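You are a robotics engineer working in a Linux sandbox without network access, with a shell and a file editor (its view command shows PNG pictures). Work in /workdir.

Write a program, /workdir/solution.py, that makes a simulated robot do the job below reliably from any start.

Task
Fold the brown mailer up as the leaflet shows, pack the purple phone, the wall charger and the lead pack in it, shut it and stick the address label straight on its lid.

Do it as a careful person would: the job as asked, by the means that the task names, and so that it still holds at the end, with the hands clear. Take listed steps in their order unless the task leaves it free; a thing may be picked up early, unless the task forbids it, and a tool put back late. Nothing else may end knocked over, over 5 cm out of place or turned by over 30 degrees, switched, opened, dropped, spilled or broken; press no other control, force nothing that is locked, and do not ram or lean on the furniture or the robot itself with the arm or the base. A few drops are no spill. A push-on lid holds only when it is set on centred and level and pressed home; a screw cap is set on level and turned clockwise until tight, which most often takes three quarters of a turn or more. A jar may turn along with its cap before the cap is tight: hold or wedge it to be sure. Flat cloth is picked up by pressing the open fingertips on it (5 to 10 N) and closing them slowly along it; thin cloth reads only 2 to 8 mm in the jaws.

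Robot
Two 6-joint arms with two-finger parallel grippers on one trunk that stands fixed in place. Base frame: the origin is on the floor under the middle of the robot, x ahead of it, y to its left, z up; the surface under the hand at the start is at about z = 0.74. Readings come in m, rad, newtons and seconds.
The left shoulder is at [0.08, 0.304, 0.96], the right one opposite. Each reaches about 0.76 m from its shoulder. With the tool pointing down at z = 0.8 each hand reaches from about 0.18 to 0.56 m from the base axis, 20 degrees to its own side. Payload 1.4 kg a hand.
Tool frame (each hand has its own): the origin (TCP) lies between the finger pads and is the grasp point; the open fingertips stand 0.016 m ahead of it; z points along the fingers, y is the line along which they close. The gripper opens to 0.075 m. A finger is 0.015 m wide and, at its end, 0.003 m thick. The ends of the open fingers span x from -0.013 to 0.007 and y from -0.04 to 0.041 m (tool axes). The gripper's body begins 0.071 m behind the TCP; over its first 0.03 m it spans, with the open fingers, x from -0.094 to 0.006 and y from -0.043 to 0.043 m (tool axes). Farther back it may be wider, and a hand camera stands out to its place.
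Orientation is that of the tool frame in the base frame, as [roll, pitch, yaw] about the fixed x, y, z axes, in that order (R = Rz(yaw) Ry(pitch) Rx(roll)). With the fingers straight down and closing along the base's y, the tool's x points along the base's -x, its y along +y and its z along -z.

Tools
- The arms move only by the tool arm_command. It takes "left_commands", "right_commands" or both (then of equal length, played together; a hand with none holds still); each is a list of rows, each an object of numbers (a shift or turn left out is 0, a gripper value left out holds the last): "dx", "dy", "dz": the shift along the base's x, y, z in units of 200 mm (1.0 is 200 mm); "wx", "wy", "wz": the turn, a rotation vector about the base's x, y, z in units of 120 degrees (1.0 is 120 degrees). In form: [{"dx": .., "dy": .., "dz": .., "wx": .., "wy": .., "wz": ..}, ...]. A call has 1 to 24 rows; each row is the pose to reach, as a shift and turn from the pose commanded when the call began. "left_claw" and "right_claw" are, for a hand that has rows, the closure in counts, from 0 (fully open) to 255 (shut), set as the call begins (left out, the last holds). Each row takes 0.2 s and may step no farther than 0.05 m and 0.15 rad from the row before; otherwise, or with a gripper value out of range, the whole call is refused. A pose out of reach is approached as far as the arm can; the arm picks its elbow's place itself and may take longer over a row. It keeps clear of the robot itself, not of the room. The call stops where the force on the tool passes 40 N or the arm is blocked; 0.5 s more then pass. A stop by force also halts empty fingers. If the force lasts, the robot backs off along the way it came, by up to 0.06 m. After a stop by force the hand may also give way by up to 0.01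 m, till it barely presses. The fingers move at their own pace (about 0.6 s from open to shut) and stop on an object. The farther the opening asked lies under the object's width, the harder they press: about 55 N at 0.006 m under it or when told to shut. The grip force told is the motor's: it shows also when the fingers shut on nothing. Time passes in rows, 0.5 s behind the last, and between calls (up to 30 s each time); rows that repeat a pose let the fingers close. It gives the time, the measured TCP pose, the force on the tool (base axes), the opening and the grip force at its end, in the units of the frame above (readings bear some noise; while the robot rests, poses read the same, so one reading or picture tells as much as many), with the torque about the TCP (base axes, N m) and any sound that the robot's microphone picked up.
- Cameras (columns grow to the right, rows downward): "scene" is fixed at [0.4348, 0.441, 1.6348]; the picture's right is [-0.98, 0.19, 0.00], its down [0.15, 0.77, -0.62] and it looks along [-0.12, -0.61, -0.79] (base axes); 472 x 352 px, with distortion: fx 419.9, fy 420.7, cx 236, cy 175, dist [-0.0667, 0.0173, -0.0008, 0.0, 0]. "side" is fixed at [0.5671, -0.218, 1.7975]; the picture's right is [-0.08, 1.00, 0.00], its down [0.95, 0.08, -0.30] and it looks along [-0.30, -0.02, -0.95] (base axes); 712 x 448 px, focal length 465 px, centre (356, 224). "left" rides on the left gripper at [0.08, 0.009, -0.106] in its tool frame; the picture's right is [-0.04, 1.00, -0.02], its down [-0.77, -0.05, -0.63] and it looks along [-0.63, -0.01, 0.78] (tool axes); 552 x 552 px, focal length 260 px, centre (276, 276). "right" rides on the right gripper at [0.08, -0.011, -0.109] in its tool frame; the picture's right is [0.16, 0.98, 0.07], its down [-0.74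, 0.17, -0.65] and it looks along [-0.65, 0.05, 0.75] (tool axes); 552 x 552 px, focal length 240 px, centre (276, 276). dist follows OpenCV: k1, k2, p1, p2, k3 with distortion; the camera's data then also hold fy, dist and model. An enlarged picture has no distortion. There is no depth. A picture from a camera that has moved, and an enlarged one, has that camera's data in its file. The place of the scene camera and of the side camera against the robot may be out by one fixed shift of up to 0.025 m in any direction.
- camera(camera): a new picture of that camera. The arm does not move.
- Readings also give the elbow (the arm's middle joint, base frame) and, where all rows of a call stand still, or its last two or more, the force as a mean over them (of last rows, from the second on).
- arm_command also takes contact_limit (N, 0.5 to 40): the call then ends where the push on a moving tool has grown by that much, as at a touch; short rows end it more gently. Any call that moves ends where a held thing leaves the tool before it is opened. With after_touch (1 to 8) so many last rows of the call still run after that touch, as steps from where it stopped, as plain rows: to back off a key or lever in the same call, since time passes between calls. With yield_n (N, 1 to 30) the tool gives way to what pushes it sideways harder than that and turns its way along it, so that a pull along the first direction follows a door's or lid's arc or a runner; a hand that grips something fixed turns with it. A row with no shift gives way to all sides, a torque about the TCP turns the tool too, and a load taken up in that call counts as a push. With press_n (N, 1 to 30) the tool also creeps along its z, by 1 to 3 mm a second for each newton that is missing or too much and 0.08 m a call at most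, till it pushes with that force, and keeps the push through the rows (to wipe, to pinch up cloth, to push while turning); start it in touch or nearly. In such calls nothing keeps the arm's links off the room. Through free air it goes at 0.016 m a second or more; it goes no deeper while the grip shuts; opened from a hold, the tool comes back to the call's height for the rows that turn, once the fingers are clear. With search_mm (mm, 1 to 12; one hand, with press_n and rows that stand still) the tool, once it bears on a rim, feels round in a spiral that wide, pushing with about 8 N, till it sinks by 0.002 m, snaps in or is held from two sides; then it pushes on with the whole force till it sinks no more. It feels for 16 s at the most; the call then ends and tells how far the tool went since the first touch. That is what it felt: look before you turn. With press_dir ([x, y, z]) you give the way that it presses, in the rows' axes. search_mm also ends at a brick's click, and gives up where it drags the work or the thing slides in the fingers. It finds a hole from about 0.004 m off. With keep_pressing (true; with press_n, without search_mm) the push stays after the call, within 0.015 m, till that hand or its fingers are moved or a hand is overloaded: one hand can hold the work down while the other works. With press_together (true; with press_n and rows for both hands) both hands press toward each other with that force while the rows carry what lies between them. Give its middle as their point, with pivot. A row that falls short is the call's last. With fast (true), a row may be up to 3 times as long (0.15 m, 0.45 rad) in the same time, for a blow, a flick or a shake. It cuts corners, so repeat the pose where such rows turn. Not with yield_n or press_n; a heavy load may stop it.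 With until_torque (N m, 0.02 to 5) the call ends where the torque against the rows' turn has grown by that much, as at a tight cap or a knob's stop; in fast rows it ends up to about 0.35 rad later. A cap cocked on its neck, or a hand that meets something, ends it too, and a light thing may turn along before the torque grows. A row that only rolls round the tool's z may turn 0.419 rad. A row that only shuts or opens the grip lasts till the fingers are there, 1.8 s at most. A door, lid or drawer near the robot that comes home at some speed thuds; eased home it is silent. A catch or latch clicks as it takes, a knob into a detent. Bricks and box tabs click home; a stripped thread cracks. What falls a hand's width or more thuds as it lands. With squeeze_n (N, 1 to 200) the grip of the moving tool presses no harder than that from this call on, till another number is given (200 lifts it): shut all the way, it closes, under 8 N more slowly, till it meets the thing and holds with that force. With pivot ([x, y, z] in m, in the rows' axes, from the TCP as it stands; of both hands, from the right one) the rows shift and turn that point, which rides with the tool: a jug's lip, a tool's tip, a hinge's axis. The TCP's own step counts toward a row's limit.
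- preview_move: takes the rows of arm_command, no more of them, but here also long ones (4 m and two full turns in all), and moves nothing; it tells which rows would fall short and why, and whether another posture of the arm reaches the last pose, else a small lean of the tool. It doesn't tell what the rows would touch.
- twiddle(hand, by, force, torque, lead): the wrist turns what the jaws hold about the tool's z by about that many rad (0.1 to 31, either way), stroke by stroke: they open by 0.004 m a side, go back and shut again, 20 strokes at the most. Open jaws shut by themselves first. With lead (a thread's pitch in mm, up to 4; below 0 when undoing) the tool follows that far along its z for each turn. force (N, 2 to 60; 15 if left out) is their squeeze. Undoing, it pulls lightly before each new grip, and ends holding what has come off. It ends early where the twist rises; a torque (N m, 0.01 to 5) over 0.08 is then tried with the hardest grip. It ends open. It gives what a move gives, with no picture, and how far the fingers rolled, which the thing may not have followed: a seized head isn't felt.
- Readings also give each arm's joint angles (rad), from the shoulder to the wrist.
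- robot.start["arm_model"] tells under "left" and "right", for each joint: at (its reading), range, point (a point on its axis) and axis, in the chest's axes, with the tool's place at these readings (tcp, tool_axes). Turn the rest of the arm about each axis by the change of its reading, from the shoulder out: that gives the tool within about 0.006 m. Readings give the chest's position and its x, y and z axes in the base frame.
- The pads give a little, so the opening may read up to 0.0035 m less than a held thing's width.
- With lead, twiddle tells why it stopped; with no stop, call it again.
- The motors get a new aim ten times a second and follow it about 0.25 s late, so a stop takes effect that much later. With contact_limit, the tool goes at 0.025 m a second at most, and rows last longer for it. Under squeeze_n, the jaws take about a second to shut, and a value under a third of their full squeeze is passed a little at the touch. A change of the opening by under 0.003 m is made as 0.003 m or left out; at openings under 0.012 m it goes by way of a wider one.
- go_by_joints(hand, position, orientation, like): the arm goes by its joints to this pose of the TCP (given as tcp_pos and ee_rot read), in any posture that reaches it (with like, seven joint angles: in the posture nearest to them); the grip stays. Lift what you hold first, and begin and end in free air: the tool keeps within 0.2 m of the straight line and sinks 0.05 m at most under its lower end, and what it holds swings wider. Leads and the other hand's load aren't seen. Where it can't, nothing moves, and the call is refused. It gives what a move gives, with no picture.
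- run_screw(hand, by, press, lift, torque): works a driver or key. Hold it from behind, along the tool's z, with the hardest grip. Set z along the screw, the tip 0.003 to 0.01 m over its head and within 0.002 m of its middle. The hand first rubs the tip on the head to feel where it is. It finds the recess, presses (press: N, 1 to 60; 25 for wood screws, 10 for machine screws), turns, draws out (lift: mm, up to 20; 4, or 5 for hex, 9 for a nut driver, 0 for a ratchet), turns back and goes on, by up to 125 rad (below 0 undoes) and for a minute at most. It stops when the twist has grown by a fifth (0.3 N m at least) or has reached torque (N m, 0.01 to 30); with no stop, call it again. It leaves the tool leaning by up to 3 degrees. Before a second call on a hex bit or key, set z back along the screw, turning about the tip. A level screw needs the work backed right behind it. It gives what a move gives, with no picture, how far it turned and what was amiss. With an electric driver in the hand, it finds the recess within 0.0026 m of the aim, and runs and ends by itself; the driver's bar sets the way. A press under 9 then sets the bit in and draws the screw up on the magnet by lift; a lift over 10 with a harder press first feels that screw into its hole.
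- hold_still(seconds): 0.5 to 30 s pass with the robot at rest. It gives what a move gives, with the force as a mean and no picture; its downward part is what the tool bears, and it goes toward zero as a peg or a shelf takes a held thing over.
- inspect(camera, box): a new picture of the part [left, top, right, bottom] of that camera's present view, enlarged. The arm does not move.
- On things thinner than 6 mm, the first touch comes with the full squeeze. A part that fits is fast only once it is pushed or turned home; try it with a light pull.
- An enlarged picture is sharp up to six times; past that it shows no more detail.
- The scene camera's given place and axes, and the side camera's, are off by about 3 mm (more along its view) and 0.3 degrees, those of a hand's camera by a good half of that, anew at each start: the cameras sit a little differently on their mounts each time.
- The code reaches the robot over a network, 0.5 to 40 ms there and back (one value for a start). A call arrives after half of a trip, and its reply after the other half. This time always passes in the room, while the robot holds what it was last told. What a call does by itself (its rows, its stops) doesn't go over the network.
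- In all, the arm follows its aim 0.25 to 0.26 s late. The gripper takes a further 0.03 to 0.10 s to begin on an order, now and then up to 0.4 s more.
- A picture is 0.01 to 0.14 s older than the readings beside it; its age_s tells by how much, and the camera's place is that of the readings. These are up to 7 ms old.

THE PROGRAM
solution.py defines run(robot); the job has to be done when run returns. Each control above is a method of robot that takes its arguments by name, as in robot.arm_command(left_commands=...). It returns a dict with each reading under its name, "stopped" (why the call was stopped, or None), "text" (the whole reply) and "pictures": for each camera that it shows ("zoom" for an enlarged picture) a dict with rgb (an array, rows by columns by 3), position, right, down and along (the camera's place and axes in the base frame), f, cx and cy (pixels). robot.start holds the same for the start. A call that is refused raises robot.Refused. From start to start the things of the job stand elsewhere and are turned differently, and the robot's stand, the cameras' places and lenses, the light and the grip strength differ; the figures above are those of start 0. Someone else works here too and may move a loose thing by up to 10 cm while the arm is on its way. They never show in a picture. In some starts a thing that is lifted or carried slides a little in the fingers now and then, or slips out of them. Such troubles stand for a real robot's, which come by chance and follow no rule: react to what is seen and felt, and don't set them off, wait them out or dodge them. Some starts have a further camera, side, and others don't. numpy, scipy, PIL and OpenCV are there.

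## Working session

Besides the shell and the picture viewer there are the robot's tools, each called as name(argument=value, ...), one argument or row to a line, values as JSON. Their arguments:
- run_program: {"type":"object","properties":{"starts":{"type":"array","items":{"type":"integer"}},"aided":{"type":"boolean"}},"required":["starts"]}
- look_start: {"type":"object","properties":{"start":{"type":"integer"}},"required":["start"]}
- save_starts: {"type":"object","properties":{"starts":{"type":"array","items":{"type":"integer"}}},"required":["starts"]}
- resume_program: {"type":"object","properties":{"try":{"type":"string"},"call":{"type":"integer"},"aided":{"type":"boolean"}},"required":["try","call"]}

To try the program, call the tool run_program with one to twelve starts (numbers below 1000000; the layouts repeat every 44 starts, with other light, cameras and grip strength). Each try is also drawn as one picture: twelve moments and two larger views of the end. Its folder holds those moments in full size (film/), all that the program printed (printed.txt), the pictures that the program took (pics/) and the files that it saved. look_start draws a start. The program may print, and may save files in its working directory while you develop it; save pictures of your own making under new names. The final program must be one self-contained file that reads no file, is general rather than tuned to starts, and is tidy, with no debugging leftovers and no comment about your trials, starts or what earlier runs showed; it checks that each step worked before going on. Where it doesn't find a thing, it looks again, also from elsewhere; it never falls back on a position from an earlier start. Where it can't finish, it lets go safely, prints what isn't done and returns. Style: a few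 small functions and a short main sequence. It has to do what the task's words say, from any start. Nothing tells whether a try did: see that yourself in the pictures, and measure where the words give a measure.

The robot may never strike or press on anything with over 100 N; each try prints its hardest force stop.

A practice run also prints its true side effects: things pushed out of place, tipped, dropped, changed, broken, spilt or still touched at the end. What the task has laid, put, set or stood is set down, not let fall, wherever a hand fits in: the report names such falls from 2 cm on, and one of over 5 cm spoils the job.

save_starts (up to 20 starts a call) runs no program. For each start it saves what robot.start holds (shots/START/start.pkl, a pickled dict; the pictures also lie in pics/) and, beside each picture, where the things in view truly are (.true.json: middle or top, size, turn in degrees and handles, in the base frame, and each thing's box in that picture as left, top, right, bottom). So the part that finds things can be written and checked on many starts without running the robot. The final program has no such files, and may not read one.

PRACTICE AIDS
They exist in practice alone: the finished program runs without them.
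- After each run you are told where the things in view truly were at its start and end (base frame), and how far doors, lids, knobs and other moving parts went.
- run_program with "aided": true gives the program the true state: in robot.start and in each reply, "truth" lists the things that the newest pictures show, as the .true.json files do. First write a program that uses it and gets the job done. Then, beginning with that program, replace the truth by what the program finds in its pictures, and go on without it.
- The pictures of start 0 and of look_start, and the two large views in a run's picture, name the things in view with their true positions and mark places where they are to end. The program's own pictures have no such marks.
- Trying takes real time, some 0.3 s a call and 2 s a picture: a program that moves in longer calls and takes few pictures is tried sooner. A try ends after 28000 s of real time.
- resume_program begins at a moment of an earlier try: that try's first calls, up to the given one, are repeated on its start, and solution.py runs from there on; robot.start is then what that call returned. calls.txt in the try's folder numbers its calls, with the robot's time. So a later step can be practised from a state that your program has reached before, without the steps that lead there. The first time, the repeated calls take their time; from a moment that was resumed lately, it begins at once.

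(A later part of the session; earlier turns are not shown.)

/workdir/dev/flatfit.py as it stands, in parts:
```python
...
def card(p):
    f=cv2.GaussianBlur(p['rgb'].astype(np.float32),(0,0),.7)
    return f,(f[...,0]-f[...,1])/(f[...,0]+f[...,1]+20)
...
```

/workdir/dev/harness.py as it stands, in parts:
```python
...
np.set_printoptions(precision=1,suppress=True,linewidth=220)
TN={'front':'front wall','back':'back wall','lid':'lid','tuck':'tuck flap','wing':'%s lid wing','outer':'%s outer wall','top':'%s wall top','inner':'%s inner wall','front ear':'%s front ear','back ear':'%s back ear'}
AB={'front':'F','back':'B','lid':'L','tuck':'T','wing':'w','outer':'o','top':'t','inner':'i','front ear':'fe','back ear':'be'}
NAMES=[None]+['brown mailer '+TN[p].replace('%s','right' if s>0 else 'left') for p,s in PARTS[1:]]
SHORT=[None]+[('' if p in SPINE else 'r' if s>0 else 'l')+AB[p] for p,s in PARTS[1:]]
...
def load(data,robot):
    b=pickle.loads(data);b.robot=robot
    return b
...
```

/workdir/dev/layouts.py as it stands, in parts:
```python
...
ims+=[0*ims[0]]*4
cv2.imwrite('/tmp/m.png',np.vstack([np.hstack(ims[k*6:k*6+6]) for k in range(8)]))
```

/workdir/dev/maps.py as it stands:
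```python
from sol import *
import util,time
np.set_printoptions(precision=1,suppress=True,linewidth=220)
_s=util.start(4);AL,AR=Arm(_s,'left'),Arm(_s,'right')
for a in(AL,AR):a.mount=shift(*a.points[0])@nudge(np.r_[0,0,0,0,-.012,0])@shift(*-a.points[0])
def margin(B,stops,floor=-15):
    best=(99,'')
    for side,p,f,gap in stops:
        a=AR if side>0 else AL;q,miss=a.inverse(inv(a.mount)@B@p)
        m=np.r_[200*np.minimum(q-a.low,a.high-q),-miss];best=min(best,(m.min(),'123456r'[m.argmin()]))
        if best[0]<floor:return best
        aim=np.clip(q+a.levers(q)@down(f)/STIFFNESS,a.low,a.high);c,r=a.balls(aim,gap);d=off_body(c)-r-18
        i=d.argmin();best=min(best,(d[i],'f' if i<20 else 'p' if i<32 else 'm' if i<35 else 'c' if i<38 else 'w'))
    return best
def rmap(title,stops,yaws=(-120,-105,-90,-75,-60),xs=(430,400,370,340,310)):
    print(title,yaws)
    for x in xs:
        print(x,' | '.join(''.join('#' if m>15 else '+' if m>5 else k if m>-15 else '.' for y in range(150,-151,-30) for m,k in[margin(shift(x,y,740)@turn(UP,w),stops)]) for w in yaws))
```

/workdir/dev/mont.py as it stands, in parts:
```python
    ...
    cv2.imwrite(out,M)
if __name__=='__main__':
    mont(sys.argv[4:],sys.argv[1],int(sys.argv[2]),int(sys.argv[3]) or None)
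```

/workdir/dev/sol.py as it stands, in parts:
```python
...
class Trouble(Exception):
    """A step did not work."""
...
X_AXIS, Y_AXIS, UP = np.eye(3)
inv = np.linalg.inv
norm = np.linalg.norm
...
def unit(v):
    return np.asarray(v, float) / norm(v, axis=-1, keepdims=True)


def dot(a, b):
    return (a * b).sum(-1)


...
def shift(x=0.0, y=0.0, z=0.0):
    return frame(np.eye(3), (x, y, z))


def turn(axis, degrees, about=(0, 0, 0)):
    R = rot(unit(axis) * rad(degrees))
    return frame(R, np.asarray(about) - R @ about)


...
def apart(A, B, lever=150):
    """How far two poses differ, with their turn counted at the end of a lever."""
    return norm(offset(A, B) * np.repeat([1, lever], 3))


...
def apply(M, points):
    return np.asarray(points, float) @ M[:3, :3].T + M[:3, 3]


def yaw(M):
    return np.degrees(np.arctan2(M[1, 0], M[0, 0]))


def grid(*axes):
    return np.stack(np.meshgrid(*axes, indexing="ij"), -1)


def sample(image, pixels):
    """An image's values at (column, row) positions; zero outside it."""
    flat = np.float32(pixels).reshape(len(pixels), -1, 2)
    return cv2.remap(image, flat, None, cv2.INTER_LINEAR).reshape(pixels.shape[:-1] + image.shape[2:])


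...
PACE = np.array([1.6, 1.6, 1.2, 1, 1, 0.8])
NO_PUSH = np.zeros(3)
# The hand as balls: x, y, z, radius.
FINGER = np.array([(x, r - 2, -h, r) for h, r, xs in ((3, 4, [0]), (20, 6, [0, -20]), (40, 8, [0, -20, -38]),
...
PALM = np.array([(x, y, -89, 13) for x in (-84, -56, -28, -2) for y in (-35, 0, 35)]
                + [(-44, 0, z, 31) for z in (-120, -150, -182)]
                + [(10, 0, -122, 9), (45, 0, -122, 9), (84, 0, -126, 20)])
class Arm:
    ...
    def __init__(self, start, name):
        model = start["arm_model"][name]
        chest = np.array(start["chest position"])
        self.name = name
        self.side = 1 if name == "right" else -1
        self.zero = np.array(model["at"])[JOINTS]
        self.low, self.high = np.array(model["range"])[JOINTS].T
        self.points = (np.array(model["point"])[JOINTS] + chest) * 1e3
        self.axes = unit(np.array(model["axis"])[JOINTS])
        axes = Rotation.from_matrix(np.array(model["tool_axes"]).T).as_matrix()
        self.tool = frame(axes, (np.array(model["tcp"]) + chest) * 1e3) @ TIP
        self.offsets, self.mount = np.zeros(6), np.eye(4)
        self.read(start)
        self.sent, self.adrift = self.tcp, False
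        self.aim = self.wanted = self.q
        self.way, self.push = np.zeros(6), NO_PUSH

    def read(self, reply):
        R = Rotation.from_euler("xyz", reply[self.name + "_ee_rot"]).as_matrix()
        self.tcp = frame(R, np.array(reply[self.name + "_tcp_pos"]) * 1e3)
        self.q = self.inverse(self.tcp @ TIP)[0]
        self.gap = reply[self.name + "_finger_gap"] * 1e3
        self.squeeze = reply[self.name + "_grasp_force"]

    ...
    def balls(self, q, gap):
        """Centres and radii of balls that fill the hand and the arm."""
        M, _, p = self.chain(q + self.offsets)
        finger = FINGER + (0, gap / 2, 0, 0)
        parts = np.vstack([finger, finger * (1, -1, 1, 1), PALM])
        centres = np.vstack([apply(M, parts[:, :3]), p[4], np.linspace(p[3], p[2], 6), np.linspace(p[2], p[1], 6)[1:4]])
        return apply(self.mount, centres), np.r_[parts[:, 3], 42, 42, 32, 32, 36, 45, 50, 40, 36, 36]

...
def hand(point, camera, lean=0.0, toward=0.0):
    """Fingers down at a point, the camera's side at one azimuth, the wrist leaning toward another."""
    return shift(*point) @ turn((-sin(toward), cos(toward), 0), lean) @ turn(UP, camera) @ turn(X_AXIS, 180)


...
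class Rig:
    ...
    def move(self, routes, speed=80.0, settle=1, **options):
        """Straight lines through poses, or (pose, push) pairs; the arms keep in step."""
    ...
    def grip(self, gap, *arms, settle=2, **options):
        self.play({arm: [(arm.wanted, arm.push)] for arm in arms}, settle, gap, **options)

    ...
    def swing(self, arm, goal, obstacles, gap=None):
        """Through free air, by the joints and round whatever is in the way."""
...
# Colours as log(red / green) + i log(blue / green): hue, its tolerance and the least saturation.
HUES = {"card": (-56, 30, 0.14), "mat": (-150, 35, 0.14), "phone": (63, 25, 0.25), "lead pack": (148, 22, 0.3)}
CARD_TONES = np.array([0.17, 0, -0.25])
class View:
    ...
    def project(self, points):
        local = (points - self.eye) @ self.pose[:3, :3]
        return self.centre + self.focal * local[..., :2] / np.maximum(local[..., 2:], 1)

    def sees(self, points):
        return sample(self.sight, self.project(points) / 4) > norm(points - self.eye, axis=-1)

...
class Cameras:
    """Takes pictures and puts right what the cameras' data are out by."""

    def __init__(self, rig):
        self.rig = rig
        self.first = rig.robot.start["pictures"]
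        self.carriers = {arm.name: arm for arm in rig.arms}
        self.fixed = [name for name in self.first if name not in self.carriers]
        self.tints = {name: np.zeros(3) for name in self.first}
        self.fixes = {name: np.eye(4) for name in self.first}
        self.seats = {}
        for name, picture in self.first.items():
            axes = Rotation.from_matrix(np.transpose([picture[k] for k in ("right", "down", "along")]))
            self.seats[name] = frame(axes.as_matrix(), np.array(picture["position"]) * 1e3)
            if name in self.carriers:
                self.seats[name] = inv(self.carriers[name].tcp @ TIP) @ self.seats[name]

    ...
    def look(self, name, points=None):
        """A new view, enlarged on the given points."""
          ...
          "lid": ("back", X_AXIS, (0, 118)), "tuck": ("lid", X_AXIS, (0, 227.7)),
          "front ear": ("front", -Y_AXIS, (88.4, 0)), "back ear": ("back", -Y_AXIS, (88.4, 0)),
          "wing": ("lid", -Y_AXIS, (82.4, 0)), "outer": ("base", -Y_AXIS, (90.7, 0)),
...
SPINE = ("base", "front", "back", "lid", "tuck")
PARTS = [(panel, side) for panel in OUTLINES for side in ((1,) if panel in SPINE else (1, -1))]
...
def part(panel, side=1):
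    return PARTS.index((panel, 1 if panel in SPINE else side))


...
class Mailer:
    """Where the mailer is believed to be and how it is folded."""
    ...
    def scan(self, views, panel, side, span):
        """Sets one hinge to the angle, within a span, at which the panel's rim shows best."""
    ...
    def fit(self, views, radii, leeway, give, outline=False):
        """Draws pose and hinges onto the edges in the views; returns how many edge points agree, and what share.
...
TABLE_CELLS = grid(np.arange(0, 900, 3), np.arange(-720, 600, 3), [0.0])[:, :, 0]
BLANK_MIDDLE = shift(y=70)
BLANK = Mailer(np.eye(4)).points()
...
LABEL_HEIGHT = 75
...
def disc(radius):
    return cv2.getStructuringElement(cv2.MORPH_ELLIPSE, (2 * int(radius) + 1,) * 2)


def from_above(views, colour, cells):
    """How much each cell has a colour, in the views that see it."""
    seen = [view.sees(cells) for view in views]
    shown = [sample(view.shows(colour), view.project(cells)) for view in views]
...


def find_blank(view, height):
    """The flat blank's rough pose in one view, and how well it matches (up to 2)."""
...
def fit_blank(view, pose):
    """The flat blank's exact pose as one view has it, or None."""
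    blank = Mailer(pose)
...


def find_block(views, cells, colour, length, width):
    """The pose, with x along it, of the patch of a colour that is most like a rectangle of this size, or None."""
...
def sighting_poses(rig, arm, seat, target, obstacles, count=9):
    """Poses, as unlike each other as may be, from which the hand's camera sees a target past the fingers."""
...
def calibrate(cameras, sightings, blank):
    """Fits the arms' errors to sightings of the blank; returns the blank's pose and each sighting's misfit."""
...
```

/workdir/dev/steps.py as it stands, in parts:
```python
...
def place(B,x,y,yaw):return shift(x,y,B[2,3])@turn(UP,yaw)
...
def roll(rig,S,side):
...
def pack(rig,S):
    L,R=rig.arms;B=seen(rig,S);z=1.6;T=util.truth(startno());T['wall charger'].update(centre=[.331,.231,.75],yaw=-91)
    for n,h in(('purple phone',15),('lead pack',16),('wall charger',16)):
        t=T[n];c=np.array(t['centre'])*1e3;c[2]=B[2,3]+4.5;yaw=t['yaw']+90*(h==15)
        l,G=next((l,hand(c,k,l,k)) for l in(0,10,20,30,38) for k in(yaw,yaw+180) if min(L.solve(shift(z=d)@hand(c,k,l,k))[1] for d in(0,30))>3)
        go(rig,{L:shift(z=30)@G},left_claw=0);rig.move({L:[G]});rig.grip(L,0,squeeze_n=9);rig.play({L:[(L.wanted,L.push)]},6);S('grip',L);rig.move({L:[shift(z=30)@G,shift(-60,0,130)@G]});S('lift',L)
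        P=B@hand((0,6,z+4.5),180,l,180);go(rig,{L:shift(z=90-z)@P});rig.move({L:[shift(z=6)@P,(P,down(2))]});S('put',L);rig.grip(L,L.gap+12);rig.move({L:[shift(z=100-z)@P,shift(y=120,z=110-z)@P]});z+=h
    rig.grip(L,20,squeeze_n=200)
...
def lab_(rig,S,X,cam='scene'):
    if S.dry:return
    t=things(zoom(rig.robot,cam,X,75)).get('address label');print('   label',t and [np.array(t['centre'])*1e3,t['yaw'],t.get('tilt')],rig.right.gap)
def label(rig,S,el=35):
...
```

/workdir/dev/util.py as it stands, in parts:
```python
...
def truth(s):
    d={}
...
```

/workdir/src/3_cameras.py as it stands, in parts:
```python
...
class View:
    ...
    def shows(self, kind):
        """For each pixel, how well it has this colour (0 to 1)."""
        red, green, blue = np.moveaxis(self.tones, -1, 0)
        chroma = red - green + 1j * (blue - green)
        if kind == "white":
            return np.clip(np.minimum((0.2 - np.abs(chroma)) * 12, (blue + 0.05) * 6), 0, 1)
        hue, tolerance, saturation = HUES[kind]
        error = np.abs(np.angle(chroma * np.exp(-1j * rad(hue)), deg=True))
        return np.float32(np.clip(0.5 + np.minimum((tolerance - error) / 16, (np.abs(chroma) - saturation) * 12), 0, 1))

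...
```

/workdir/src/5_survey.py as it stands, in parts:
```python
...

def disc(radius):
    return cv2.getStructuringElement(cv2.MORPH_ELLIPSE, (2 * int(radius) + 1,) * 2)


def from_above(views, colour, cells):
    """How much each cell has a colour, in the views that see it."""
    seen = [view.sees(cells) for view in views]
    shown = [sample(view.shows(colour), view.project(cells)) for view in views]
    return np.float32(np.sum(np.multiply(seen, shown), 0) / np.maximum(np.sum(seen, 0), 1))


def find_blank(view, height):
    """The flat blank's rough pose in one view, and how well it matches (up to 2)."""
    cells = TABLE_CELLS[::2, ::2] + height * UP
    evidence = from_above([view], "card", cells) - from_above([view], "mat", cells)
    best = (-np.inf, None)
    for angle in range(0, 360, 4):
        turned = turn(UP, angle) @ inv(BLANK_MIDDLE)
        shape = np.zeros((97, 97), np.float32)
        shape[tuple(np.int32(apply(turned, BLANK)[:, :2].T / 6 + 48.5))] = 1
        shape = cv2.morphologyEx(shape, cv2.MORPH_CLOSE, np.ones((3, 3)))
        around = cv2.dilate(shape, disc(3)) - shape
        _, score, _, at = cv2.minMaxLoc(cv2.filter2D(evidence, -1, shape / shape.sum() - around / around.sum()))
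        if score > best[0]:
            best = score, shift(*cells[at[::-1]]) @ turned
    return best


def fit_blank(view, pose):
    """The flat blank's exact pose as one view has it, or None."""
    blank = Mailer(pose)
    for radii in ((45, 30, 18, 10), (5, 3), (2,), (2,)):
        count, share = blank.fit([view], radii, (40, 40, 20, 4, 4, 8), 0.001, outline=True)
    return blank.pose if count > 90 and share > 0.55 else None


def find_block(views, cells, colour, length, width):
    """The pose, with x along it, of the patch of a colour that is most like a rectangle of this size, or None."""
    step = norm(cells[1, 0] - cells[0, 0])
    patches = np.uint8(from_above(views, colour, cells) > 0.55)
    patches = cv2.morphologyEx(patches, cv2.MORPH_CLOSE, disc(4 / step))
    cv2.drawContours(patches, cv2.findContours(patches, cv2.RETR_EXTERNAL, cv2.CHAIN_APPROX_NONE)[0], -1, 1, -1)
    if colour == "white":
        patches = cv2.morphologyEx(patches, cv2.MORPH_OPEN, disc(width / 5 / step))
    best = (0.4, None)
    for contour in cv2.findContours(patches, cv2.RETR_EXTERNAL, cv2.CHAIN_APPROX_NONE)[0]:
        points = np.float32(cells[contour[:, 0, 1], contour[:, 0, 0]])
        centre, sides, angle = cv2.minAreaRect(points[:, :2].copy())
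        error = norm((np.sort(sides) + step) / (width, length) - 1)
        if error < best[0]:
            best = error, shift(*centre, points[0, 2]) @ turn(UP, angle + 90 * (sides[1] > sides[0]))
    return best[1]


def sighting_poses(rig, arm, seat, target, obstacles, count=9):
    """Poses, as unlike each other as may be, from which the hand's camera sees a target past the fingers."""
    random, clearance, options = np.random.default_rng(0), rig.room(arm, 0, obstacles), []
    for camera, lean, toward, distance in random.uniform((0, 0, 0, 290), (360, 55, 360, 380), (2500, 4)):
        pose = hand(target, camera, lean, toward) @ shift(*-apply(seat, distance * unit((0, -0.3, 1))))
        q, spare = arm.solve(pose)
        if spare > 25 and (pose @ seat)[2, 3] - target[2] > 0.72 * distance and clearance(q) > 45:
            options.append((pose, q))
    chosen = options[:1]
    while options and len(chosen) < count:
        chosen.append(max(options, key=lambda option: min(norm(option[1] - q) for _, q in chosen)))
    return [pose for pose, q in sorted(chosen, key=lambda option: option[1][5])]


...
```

```bash
cd /workdir && python3 - <<'E'
import re
p='/workdir/src/4_mailer.py';s=open(p).read().rstrip('\n')
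s+='''

    def track(self, views, table, doubtful, tilted):
        """Follows the mailer from what was believed, or else seeks it nearby; returns the share of edges that agree."""
        random, believed, best = np.random.default_rng(0), (self.pose, self.angles), (-1,)
        rise, tilt = (15, 4) if tilted else (0.7, 0.5)
        for spread in np.linspace(0, 1, 25):
            x, y, angle = random.normal(0, (50, 50, 12)) * np.sqrt(spread)
            self.pose, self.angles = shift(x, y) @ believed[0] @ turn(UP, angle), believed[1].copy()
            self.fit(views, (30, 20, 12, 7), (20, 20, rise, tilt, tilt, 8), 10, outline=True)
            for hinge in PARTS[1:] if spread else doubtful:
                if hinge[0] != "top":
                    self.scan(views, *hinge, 100)
            count, share = self.fit(views, (6, 4, 2.5, 2), (5, 5, rise, tilt, tilt, 3), 5)
            if count * share > best[0]:
                best = count * share, share, self.pose, self.angles
            if best[1] > 0.5:
                break
        _, share, self.pose, self.angles = best
        if not tilted:
            self.pose = shift(*self.pose[:2, 3], table) @ turn(UP, yaw(self.pose))
        return share


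'''
open(p,'w').write(s)
p='/workdir/src/2_arms.py';s=open(p).read()
s=s.replace("        self.way, self.push = np.zeros(6), NO_PUSH\n","        self.way, self.push = np.zeros(6), NO_PUSH\n        self.load = NO_LOAD\n").replace("NO_PUSH = np.zeros(3)\n","NO_PUSH, NO_LOAD = np.zeros(3), np.zeros((0, 4))\n").replace("(1, -1, 1, 1), PALM])","(1, -1, 1, 1), PALM, self.load])")
open(p,'w').write(s)
E
cat > src/6_bench.py <<'E'
# ---------------------------------------------------------------- the work place

def block(pose, *size):
    """Points that fill a block about a pose."""
    return apply(pose, grid(*(np.linspace(-s / 2, s / 2, int(s / 12) + 2) for s in size)).reshape(-1, 3))


def require(condition, otherwise):
    if not condition:
        raise Trouble(otherwise)


class Bench(Rig):
    """The robot with what it knows of its work place."""

    def __init__(self, robot):
        super().__init__(robot)
        self.cameras = Cameras(self)
        self.box = self.label = self.mat = self.holder = None
        self.items, self.packed, self.spots = {}, [], {}
        self.fixtures = np.vstack([block(shift(400, 0, self.table + 70), 500, 1200, 0),
                                   block(shift(590, 0, self.table + 200), 0, 1200, 300)])

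    def item_points(self, but=None):
        return [block(pose, *ITEMS[name][1:]) for name, pose in self.items.items() if name != but]

    def obstacles(self, but=None):
        return np.vstack([self.fixtures, *self.item_points(but)] + ([self.box.points()] if self.box else []))

    def inside_mat(self, points):
        """How far points lie inside the mat's edge."""
        inward = unit(np.roll(self.mat, -1, 0) - self.mat) @ [[0, 1], [-1, 0]]
        return (points[..., :2] @ inward.T - dot(self.mat, inward)).min(-1)

    def go(self, arm, goal, gap=None):
        self.swing(arm, goal, self.obstacles(), gap)

    def work(self, routes, **options):
        """Moves along routes that are given in the mailer's axes."""
        def placed(stop):
            pose, push = stop if isinstance(stop, tuple) else (stop, NO_PUSH)
            return self.box.pose @ pose, self.box.pose[:3, :3] @ push
        self.move({arm: [placed(stop) for stop in route] for arm, route in routes.items()}, **options)

    def approach(self, goals, gap):
        """Brings hands to poses in the mailer's axes, and follows it if it has moved meanwhile."""
        for _ in range(3):
            before = self.box.pose
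            for arm, goal in goals.items():
                self.go(arm, before @ goal, gap)
            self.measure()
            if apart(before, self.box.pose) < 20:
                return
        raise Trouble("the mailer does not stay put")

    def release(self, *arms, gap=30, retreat=50):
        self.move({arm: [arm.pose] for arm in arms}, settle=0)
        self.grip(gap, *arms)
        self.move({arm: [arm.goal @ shift(z=-retreat)] for arm in arms}, settle=0)
        if self.holder in arms:
            self.holder = None

    def stand_by(self, *arms, lean=8, spread=250):
        """Takes arms up and aside, to where their cameras overlook the table."""
        for arm in arms or self.arms:
            goal = hand((290, -spread * arm.side, 995 + 2.5 * lean), 180 + 25 * arm.side, lean, 180)
            if apart(arm.goal, goal) > 5:
                self.go(arm, goal, 20)

    def overview(self, **stance):
        self.stand_by(**stance)
        return self.cameras.views(block(shift(450, -80, self.table), 750, 1100, 0))

    def measure(self, side=0, tilted=False, **expected):
        """Fits the mailer to new pictures. Named hinges, on one side or both, are sought about the given angle."""
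        box = self.box
        doubtful = [(panel, s) for panel, s in PARTS if panel in expected and (s != -side or panel in SPINE)]
        for panel, s in doubtful:
            box.angles[part(panel, s)] = expected[panel]
        views = self.cameras.views(box.points())
        require(box.track(views, self.table, doubtful, tilted) > 0.3, "the mailer was lost from sight")


def locate_blank(bench):
    for stance in ({}, {"lean": 25, "spread": 160}, {"lean": 0, "spread": 400}):
        score, pose = max((find_blank(view, bench.table) for view in bench.overview(**stance)), key=lambda f: f[0])
        if score > 1.1:
            return pose
    raise Trouble("the flat mailer was not found")


def sight_blank(cameras, name, blank):
    """Where a camera is against the blank, or None; its colours are balanced on the card."""
    view = cameras.look(name, apply(blank, BLANK) if name in cameras.fixed else None)
    seen = fit_blank(view, blank)
    if seen is not None:
        points = apply(seen, BLANK)
        tones = sample(view.tones, view.project(points[view.sees(points)]))
        cameras.tints[name] = cameras.tints[name] + np.median(tones, 0) - CARD_TONES
        return inv(seen) @ view.pose


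def calibrate_on_blank(bench):
    """Looks at the flat blank from many sides to learn where the hands and cameras truly are."""
    cameras, blank, sightings = bench.cameras, locate_blank(bench), []
    for arm in bench.arms:
        target = (blank @ BLANK_MIDDLE)[:3, 3]
        for pose in sighting_poses(bench, arm, cameras.seats[arm.name], target, bench.obstacles()):
            bench.go(arm, pose, 4)
            eye = sight_blank(cameras, arm.name, blank)
            if eye is not None:
                sightings.append((arm, arm.links, eye))
        bench.stand_by(arm)
    blank, misfits = calibrate(cameras, sightings, blank) if sightings else (blank, [])
    good = [arm for (arm, _, _), misfit in zip(sightings, misfits) if misfit < 3]
    require(min(map(good.count, bench.arms)) > 5, "the arms could not be calibrated")
    for name in cameras.fixed:
        eye = sight_blank(cameras, name, blank)
        if eye is not None:
            cameras.fixes[name] = inv(cameras.seats[name]) @ blank @ eye
        else:
            cameras.trusted.remove(name)
    bench.box, bench.table = Mailer(blank), blank[2, 3]


def find_mat(bench, views):
    """The outline of the mat that the mailer lies on."""
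    cells = TABLE_CELLS + bench.table * UP
    mat = cv2.morphologyEx(np.uint8(from_above(views, "mat", cells) > 0.45), cv2.MORPH_OPEN, disc(2))
    near = cKDTree(bench.box.points()).query(cells, distance_upper_bound=15)[0] < 15
    patches = cv2.connectedComponents(cv2.dilate(mat | near, disc(2)))[1]
    points = np.float32(cells[(patches == patches[near][0]) & (mat > 0)][:, :2])
    require(len(points) > 3000, "the mat was not found")
    return cv2.approxPolyDP(cv2.convexHull(points), 4, True)[:, 0].astype(float)


def find_label(views, cells):
    """The label's pose, with its y pointing away from the robot, or None."""
    pose = find_block(views, cells, "white", 85, 60)
    return None if pose is None else pose @ turn(UP, -90 * np.sign(pose[0, 0]))


def fixtures(bench):
    """What must not be touched: the label's feeder, and whatever stands behind the mat."""
    parts = [block(bench.label @ shift(0, 41, -LABEL_HEIGHT / 2), 120, 118, LABEL_HEIGHT), block(bench.label, 60, 85, 0)]
    for a, b in zip(bench.mat, np.roll(bench.mat, -1, 0)):
        if unit(b - a)[1] > 0.72:
            edge = np.insert(np.linspace(a, b, int(norm(b - a) / 10) + 2), 2, bench.table, 1)
            parts += [edge + (height / 5, 0, height) for height in range(0, 300, 15)]
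    return np.vstack(parts)


def survey(bench):
    """Finds the things still to be packed and, the first time, the mat and the label."""
    views = bench.overview(lean=0)
    for stance in ({"lean": 28}, {"lean": 20, "spread": 140}, {"lean": 10, "spread": 420}):
        views += bench.overview(**stance)
        found = {name: find_block(views, TABLE_CELLS + (bench.table + 8) * UP, *ITEMS[name][:3])
                 for name in ITEMS if name not in bench.packed}
        bench.items = {name: pose for name, pose in found.items() if pose is not None}
        if bench.label is None:
            bench.label = find_label(views, TABLE_CELLS + (bench.table + LABEL_HEIGHT) * UP)
        if len(bench.items) == len(found) and bench.label is not None:
            break
    require(bench.label is not None, "the label was not found")
    if bench.mat is None:
        bench.mat = find_mat(bench, views)
        bench.fixtures = fixtures(bench)


E
sed -i 's/"front ear"/"front_ear"/g; s/"back ear"/"back_ear"/g' src/*.py; sed -i "s/'front ear':/'front_ear':/g; s/'back ear':/'back_ear':/g" dev/harness.py
python3 - <<'E'
p='/workdir/src/3_cameras.py';s=open(p).read().rstrip('\n')
s=s.replace("        self.tints = {","        self.trusted = list(self.first)\n        self.tints = {")
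s+='''

    def views(self, points):
        """New views from all cameras; those that are fixed are enlarged on the points."""
        return [self.look(name, points if name in self.fixed else None) for name in self.trusted]


'''
open(p,'w').write(s)
E
./build; cat > dev/shotsurvey.py <<'E'
from sol import *
import util,pickle,sys
np.set_printoptions(precision=0,suppress=True,linewidth=200)
def shot(st):
    class Rb:
        start=util.start(st)
        def inspect(s,camera,box):
            p=dict(s.start['pictures'][camera])
            if p.get('dist') is not None:
                K=lambda fy:np.array([[p['f'],0,p['cx']-.5],[0,fy,p['cy']-.5],[0,0,1]]);p['rgb']=cv2.undistort(p['rgb'],K(p['fy']),np.array(p['dist']),None,K(p['f']))
            return dict(s.start,pictures={'zoom':p})
    b=Bench(Rb());T=util.truth(st);P=lambda n:shift(*np.array(T[n]['centre'])*1e3)@turn(UP,T[n]['yaw'])
    B=shift(z=-.8)@P('brown mailer');C=b.cameras;b.box=Mailer(B);b.table=B[2,3]
    for n in list(C.first):
        e=sight_blank(C,n,B)
        if e is None:C.trusted.remove(n)
        elif n in C.fixed:C.fixes[n]=inv(C.pose(n))@shift(*(B[:3,3]-(C.pose(n)@inv(e))[:3,3]))@C.pose(n)
        else:C.fixes[n]=inv(C.pose(n))@B@e
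    return b,C.views(None),P
if __name__=='__main__':
  ims=[];out={}
  for st in range(44):
    b,V,P=shot(st);o=''
    for n,t,d in(('phone','purple phone',90),('lead pack','lead pack',0),('charger','wall charger',0),('label','address label',0)):
        f=find_label(V,TABLE_CELLS+(b.table+75)*UP) if n=='label' else find_block(V,TABLE_CELLS+(b.table+8)*UP,*ITEMS[n][:3])
        if f is None:o+=f' {n}:none'
        else:
            e=np.r_[apply(inv(P(t)),f[:3,3])[:2],(yaw(f)-yaw(P(t))-d+90)%180-90]
            if (np.abs(e)>(14,7,8)).any():o+=f' {n}:{e}'
    if o:print(st,b.cameras.trusted,o)
    b.mat=find_mat(b,V);b.label=P('address label');out[st]=b.mat
    c=TABLE_CELLS+b.table*UP;w=np.array([v.sees(c) for v in V])[...,None];im=np.uint8(np.clip((w*[sample(v.rgb,v.project(c)) for v in V]).sum(0)/np.maximum(w.sum(0),1),0,255))[...,::-1].copy()
    px=lambda p:np.int32(np.c_[(p[:,1]+720)/3,p[:,0]/3])
    cv2.polylines(im,[px(b.mat)],True,(0,255,255),2);F=fixtures(b)
    for p in px(F[F[:,2]<b.table+5]):cv2.circle(im,tuple(map(int,p)),2,(0,0,255),-1)
    im=cv2.resize(im[::-1,::-1],(240,164),interpolation=cv2.INTER_AREA);cv2.putText(im,str(st),(2,160),0,.5,(0,0,255),2);ims.append(im)
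  ims+=[0*ims[0]]*4;cv2.imwrite('/tmp/m.png',np.vstack([np.hstack(ims[k*6:k*6+6]) for k in range(8)]));pickle.dump(out,open('/workdir/dev/mats.pkl','wb'))
E
./py dev/shotsurvey.py
```

```text
0 ['scene', 'right', 'side']  label:[-130.  166.   69.]
1 ['scene', 'right', 'left', 'side']  lead pack:none
4 ['scene', 'right', 'left', 'side']  charger:[869. 599. -86.]
5 ['scene', 'right', 'left', 'side']  charger:[649. 150.  63.]
6 ['scene', 'right', 'left', 'side']  charger:[-15.  -3.  -4.]
8 ['scene', 'right', 'left', 'side']  label:[-628.  -66.   20.]
9 ['scene', 'right', 'left', 'side']  charger:[-602.  -92.   53.]
10 ['scene', 'right', 'left', 'side']  lead pack:none
13 ['scene', 'right', 'left', 'side']  label:[-728.  607.   69.]
15 ['scene', 'right', 'left', 'side']  charger:[ 104. -557.   27.]
17 ['scene', 'right', 'left', 'side']  charger:[-502. -126.  -68.]
19 ['scene', 'right', 'left', 'side']  charger:[-605. -332.  -75.]
21 ['scene', 'right', 'left', 'side']  label:[-624.  420.  -76.]
23 ['scene', 'right', 'left', 'side']  lead pack:none
26 ['scene', 'right', 'side']  phone:[  1. -16.  -4.]
28 ['scene', 'right', 'left', 'side']  charger:[-15.   2.   1.]
30 ['scene', 'right', 'left', 'side']  charger:[-703.  173.   51.]
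31 ['scene', 'right', 'side']  charger:[  57. -436.  -28.]
33 ['scene', 'right', 'left', 'side']  lead pack:[342. 686. -47.] charger:[-341.  136.   28.]
35 ['scene', 'right', 'left', 'side']  label:[-382. -623.  -65.]
37 ['scene', 'right', 'left', 'side']  label:[275. 210. -58.]
39 ['scene', 'right', 'left', 'side']  charger:[ 614. -539.   63.]
40 ['scene', 'right', 'left', 'side']  charger:[  95. -311.  -49.]
41 ['scene', 'right', 'left', 'side']  charger:[-783.   70.  -23.]
43 ['scene', 'right', 'left', 'side']  lead pack:none label:[-155. -564.  -58.]
```

View /tmp/m.png

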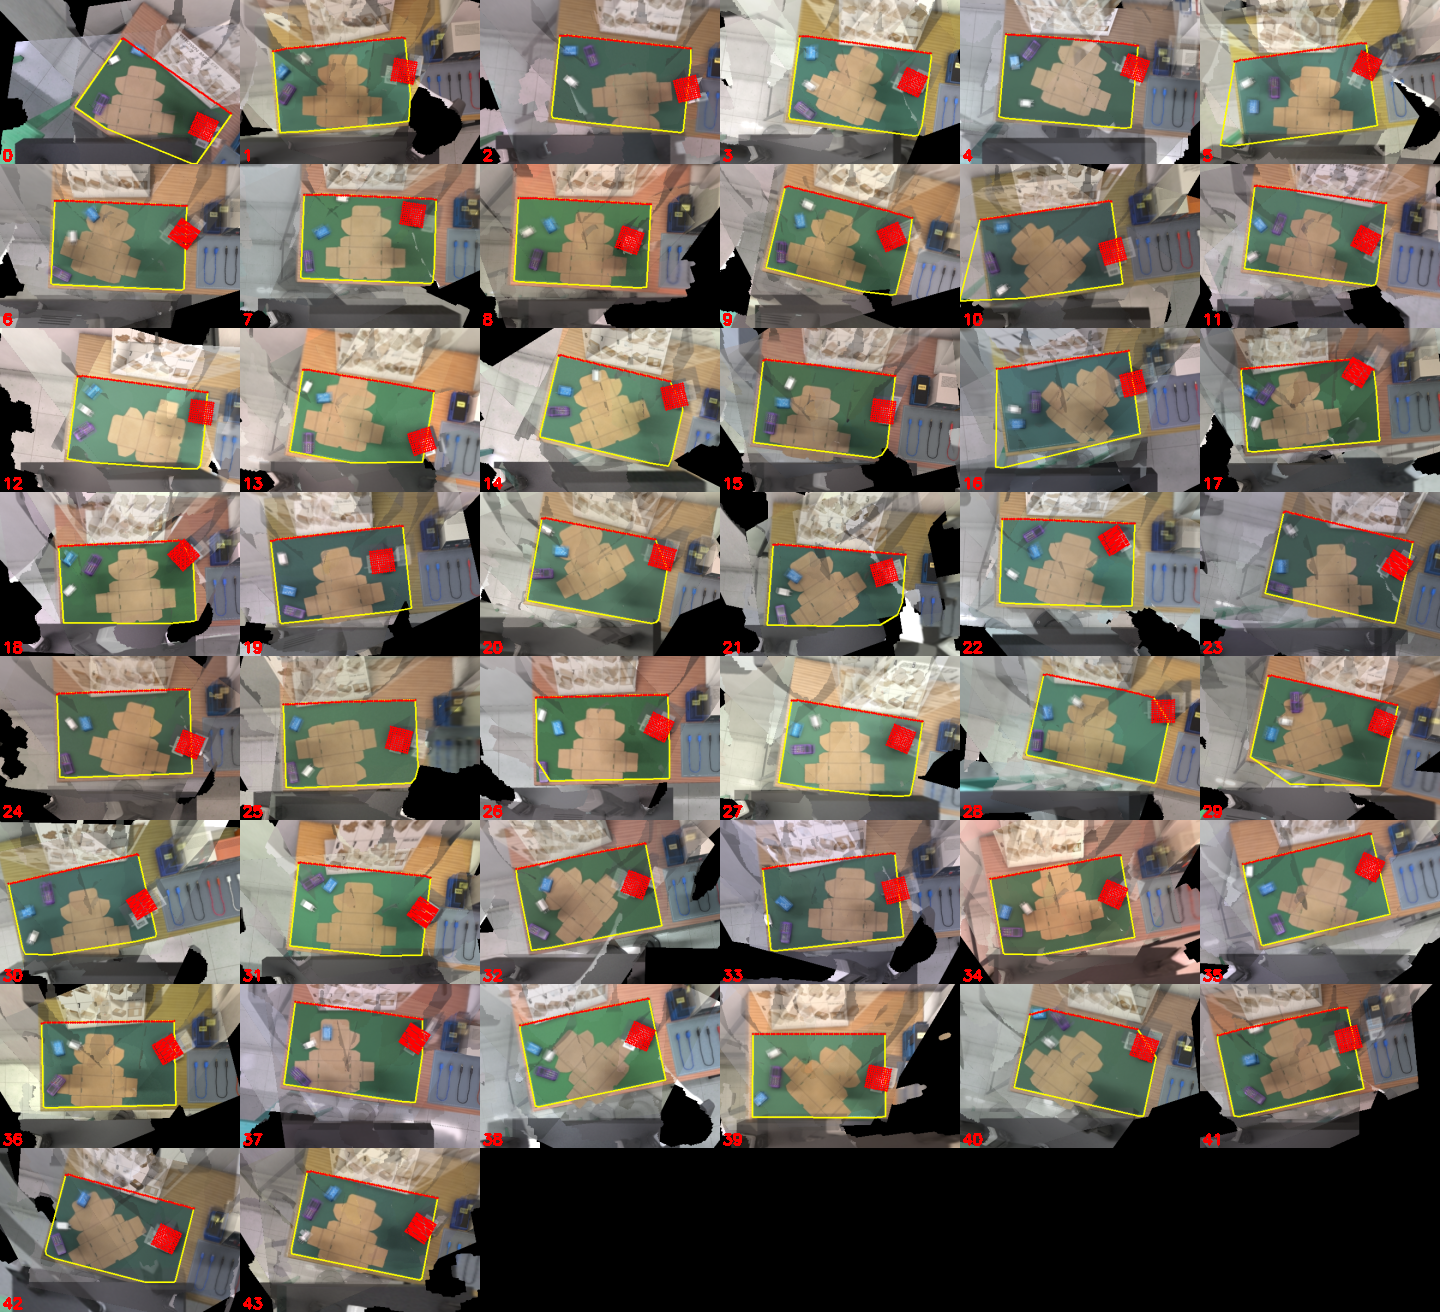

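```bash
cd /workdir && python3 - <<'E'
import re
p='/workdir/src/5_survey.py';s=open(p).read()
a=s.index('def disc(');b=s.index('def from_above')
s=s[:a]+'''def block(pose, *size, step=12):
    """Points that fill a block about a pose."""
    return apply(pose, grid(*(np.linspace(-s / 2, s / 2, int(np.ceil(s / step)) + 1) for s in size)).reshape(-1, 3))


def distance(points, others):
    return cKDTree(others).query(points)[0]


def surroundings(shape, near, far):
    """Points in a band round a flat shape."""
    points = block(shift(*shape.mean(0)), *np.ptp(shape[:, :2], axis=0) * 1.2 + 2 * far, 0, step=near)
    return points[np.abs(distance(points, shape) - (near + far) / 2) < (far - near) / 2]


def cells_about(pose, length, width, step):
    return apply(pose, grid(np.arange(-length / 2, length / 2, step), np.arange(-width / 2, width / 2, step), [0])[:, :, 0])


'''+s[b:]
a=s.index('def find_blank');b=s.index('def fit_blank')
s=s[:a]+'''def match(cells, evidence, inside, outside, angles):
    """The score and pose at which evidence is highest inside a shape and lowest outside it."""
    axes = np.array([cells[1, 0] - cells[0, 0], cells[0, 1] - cells[0, 0]])
    reach = int(norm(np.vstack([inside, outside]), axis=1).max() / norm(axes[0])) + 1
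    best = (-np.inf, None)
    for angle in angles:
        kernel = np.zeros((2 * reach + 1,) * 2, np.float32)
        for points, sign in ((inside, 1), (outside, -1)):
            at = apply(turn(UP, angle), points) @ axes.T / dot(axes, axes) + reach + 0.5
            np.add.at(kernel, tuple(np.int32(at.T)), sign / len(points))
        _, score, _, at = cv2.minMaxLoc(cv2.filter2D(np.float32(evidence), -1, kernel, borderType=cv2.BORDER_CONSTANT))
        if score > best[0]:
            best = score, shift(*cells[at[::-1]]) @ turn(UP, angle)
    return best


def find_blank(view, height):
    cells = cells_about(shift(450, -60, height), 900, 1320, 6)
    evidence = from_above([view], "card", cells) - from_above([view], "mat", cells)
    return match(cells, evidence, BLANK, surroundings(BLANK, 7, 25), range(0, 360, 4))


def find_mat(views, height):
    cells = cells_about(shift(450, -60, height), 1000, 1400, 5)
    mat = block(np.eye(4), *MAT, 0, step=5)
    border = mat[(np.abs(mat[:, :2]) > MAT / 2 - 30).any(1)]
    return match(cells, from_above(views, "mat", cells), border, surroundings(mat, 5, 30), range(-60, 60))


def find_item(views, name, cells, allowed=1):
    """The score and pose, with x along it, of one of the things to pack."""
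    colour, length, width, _ = ITEMS[name]
    shape = block(np.eye(4), length - 2, width - 2, 0, step=2)
    return match(cells, from_above(views, colour, cells) * allowed, shape, surroundings(shape, 2, 12), range(0, 180, 3))


def find_label(views, cells, angles):
    """The score and pose of the label, with its y pointing into the feeder."""
    label, feeder = block(np.eye(4), 59, 84, 0, step=1), block(shift(y=45), 110, 100, 0, step=1)
    margin = label[(np.abs(label[:, :2]) > (22, 35)).any(1)]
    evidence = from_above(views, "white", cells) - from_above(views, "dark", cells)
    return match(cells, evidence, margin, feeder[distance(feeder, label) > 0.9], angles)


'''+s[b:]
a=s.index('def find_block');b=s.index('def sighting_poses');s=s[:a]+s[b:]
s=re.sub(r'TABLE_CELLS = .*\n','MAT = np.array([456, 736])\n',s).replace("for camera, lean, toward, distance in","for camera, lean, toward, away in").replace("distance * unit((0, -0.3","away * unit((0, -0.3").replace("0.72 * distance","0.72 * away")
open(p,'w').write(s)
p='/workdir/src/3_cameras.py';s=open(p).read()
s=s.replace('''        hue, tolerance,''','''        if kind == "dark":
            return np.clip(np.minimum((0.3 - np.abs(chroma - 0.15j)) * 12, (-0.2 - green) * 6), 0, 1)
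        hue, tolerance,''');open(p,'w').write(s)
p='/workdir/src/6_bench.py';s=open(p).read()
a=s.index('def block(');b=s.index('def require');s=s[:a]+s[b:]
a=s.index('        inward = unit(');b=s.index('    def go(')
s=s[:a]+"        return (MAT / 2 - np.abs(apply(inv(self.mat), points)[..., :2])).min(-1)\n\n"+s[b:]
a=s.index('def find_mat');s=s[:a]+'''def map_room(bench):
    """Finds the mat and the label, and notes what must not be touched: the feeder and the leaflet behind the mat."""
    views = bench.overview(lean=0)
    for stance in STANCES:
        views += bench.overview(**stance)
        mat_score, mat = find_mat(views, bench.table)
        score, label = find_label(views, cells_about(mat @ shift(z=LABEL_HEIGHT), *MAT + 240, 3), range(0, 360, 4))
        if mat_score > 0.3 and score > 1.0:
            feeder = block(label @ shift(0, 41, -LABEL_HEIGHT / 2), 120, 118, LABEL_HEIGHT)
            leaflet = block(mat @ shift(MAT[0] / 2 + 10) @ turn(Y_AXIS, 12) @ shift(z=160), 0, MAT[1], 320)
            bench.mat, bench.label = mat, label
            bench.fixtures = np.vstack([feeder, block(label, 60, 85, 0), leaflet])
            return
    raise Trouble("the mat and the label were not found")


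def find_items(bench):
    """Finds the things that are still to be packed."""
    cells = cells_about(bench.mat @ shift(z=8), *MAT + 60, 3)
    allowed = (bench.inside_mat(cells) > -20) & (norm(cells - bench.label[:3, 3], axis=2) > 130)
    views = []
    for stance in STANCES:
        views += bench.overview(**stance)
        found = {name: find_item(views, name, cells, allowed) for name in ITEMS if name not in bench.packed}
        bench.items = {name: pose for name, (score, pose) in found.items() if score > 0.25}
        if len(bench.items) == len(found):
            return
    raise Trouble("not found: " + ", ".join(found.keys() - bench.items.keys()))


'''
s=s.replace('''for stance in ({}, {"lean": 25, "spread": 160}, {"lean": 0, "spread": 400}):''','for stance in STANCES:').replace('''def require(''','''STANCES = ({}, {"lean": 28, "spread": 160}, {"lean": 0, "spread": 400})


def require(''').replace("lean=8, spread=250","lean=12, spread=250")
open(p,'w').write(s)
p='/workdir/dev/shotsurvey.py';s=open(p).read();s=s[:s.index("if __name__")]+'''if __name__=='__main__':
  out={};S=[];old=pickle.load(open('/workdir/dev/mats.pkl','rb'))
  if old[0].shape!=(4,4):print(np.median([sorted(cv2.minAreaRect(np.float32(m))[1]) for m in old.values()],0))
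  for st in range(44):
    b,V,P=shot(st);o='';b.overview=lambda **k:list(V)
    import sol;m=sol.match;sc=[];sol.match=lambda *a:[r:=m(*a),sc.append(r[0])][0]
    try:map_room(b);find_items(b)
    except Trouble as e:o+=str(e)
    sol.match=m;S.append((sc+[0]*5)[:5])
    for n,t,d in(('phone','purple phone',90),('lead pack','lead pack',0),('charger','wall charger',0),('label','address label',0)):
        f=b.label if n=='label' else b.items.get(n)
        if f is not None:
            e=np.r_[apply(inv(P(t)),f[:3,3])[:2],(yaw(f)-yaw(P(t))-d+90)%180-90]
            if (np.abs(e)>(14,7,8)).any():o+=f' {n}:{e}'
    if o:print(st,o,np.array(sc)*100)
    out[st]=find_mat(V,b.table)[1]
  print(np.percentile(S,[0,10,50],axis=0)*100);pickle.dump(out,open('/workdir/dev/mats.pkl','wb'))
''';open(p,'w').write(s)
E
./build; time ./py dev/shotsurvey.py
```

```text
[464. 733.]
1  lead pack:[-14.   1. -88.] charger:[  5. 112.  44.] [ 66. 176.  41.  60.  73.]
3  lead pack:[-17.   2.  87.] [ 75. 185.  36.  55.  72.]
5  lead pack:[-14.  -1.  89.] [ 57. 150.  37.  55.  76.]
6  charger:[-14.  -5.  -4.] [ 77. 183.  44.  73.  75.]
10  phone:[-10.   1. -10.] lead pack:[18.  1. 87.] [ 61. 186.  37.  57.  81.]
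23  lead pack:[-17.   3. -87.] charger:[144. 301.  48.] [ 59. 183.  42.  60.  63.]
28  phone:[ 11.   1. -10.] lead pack:[-17.  -2. -89.] [ 59. 177.  42.  52.  73.]
36  lead pack:[17. -0. 83.] [ 64. 173.  37.  55.  68.]
40  phone:[-0. 23.  0.] lead pack:[-16.  -0.  83.] [ 58. 183.  37.  58.  70.]
41  lead pack:[-13.  -1. -82.] [ 77. 186.  45.  57.  76.]
43  lead pack:[ 17.  -2. -88.] [ 67. 180.  38.  58.  73.]
[[ 42. 150.  27.  31.  63.]
 [ 57. 163.  35.  54.  71.]
 [ 67. 180.  39.  62.  78.]]
real	1m46.231s
user	1m45.492s
sys	0m0.327s
```

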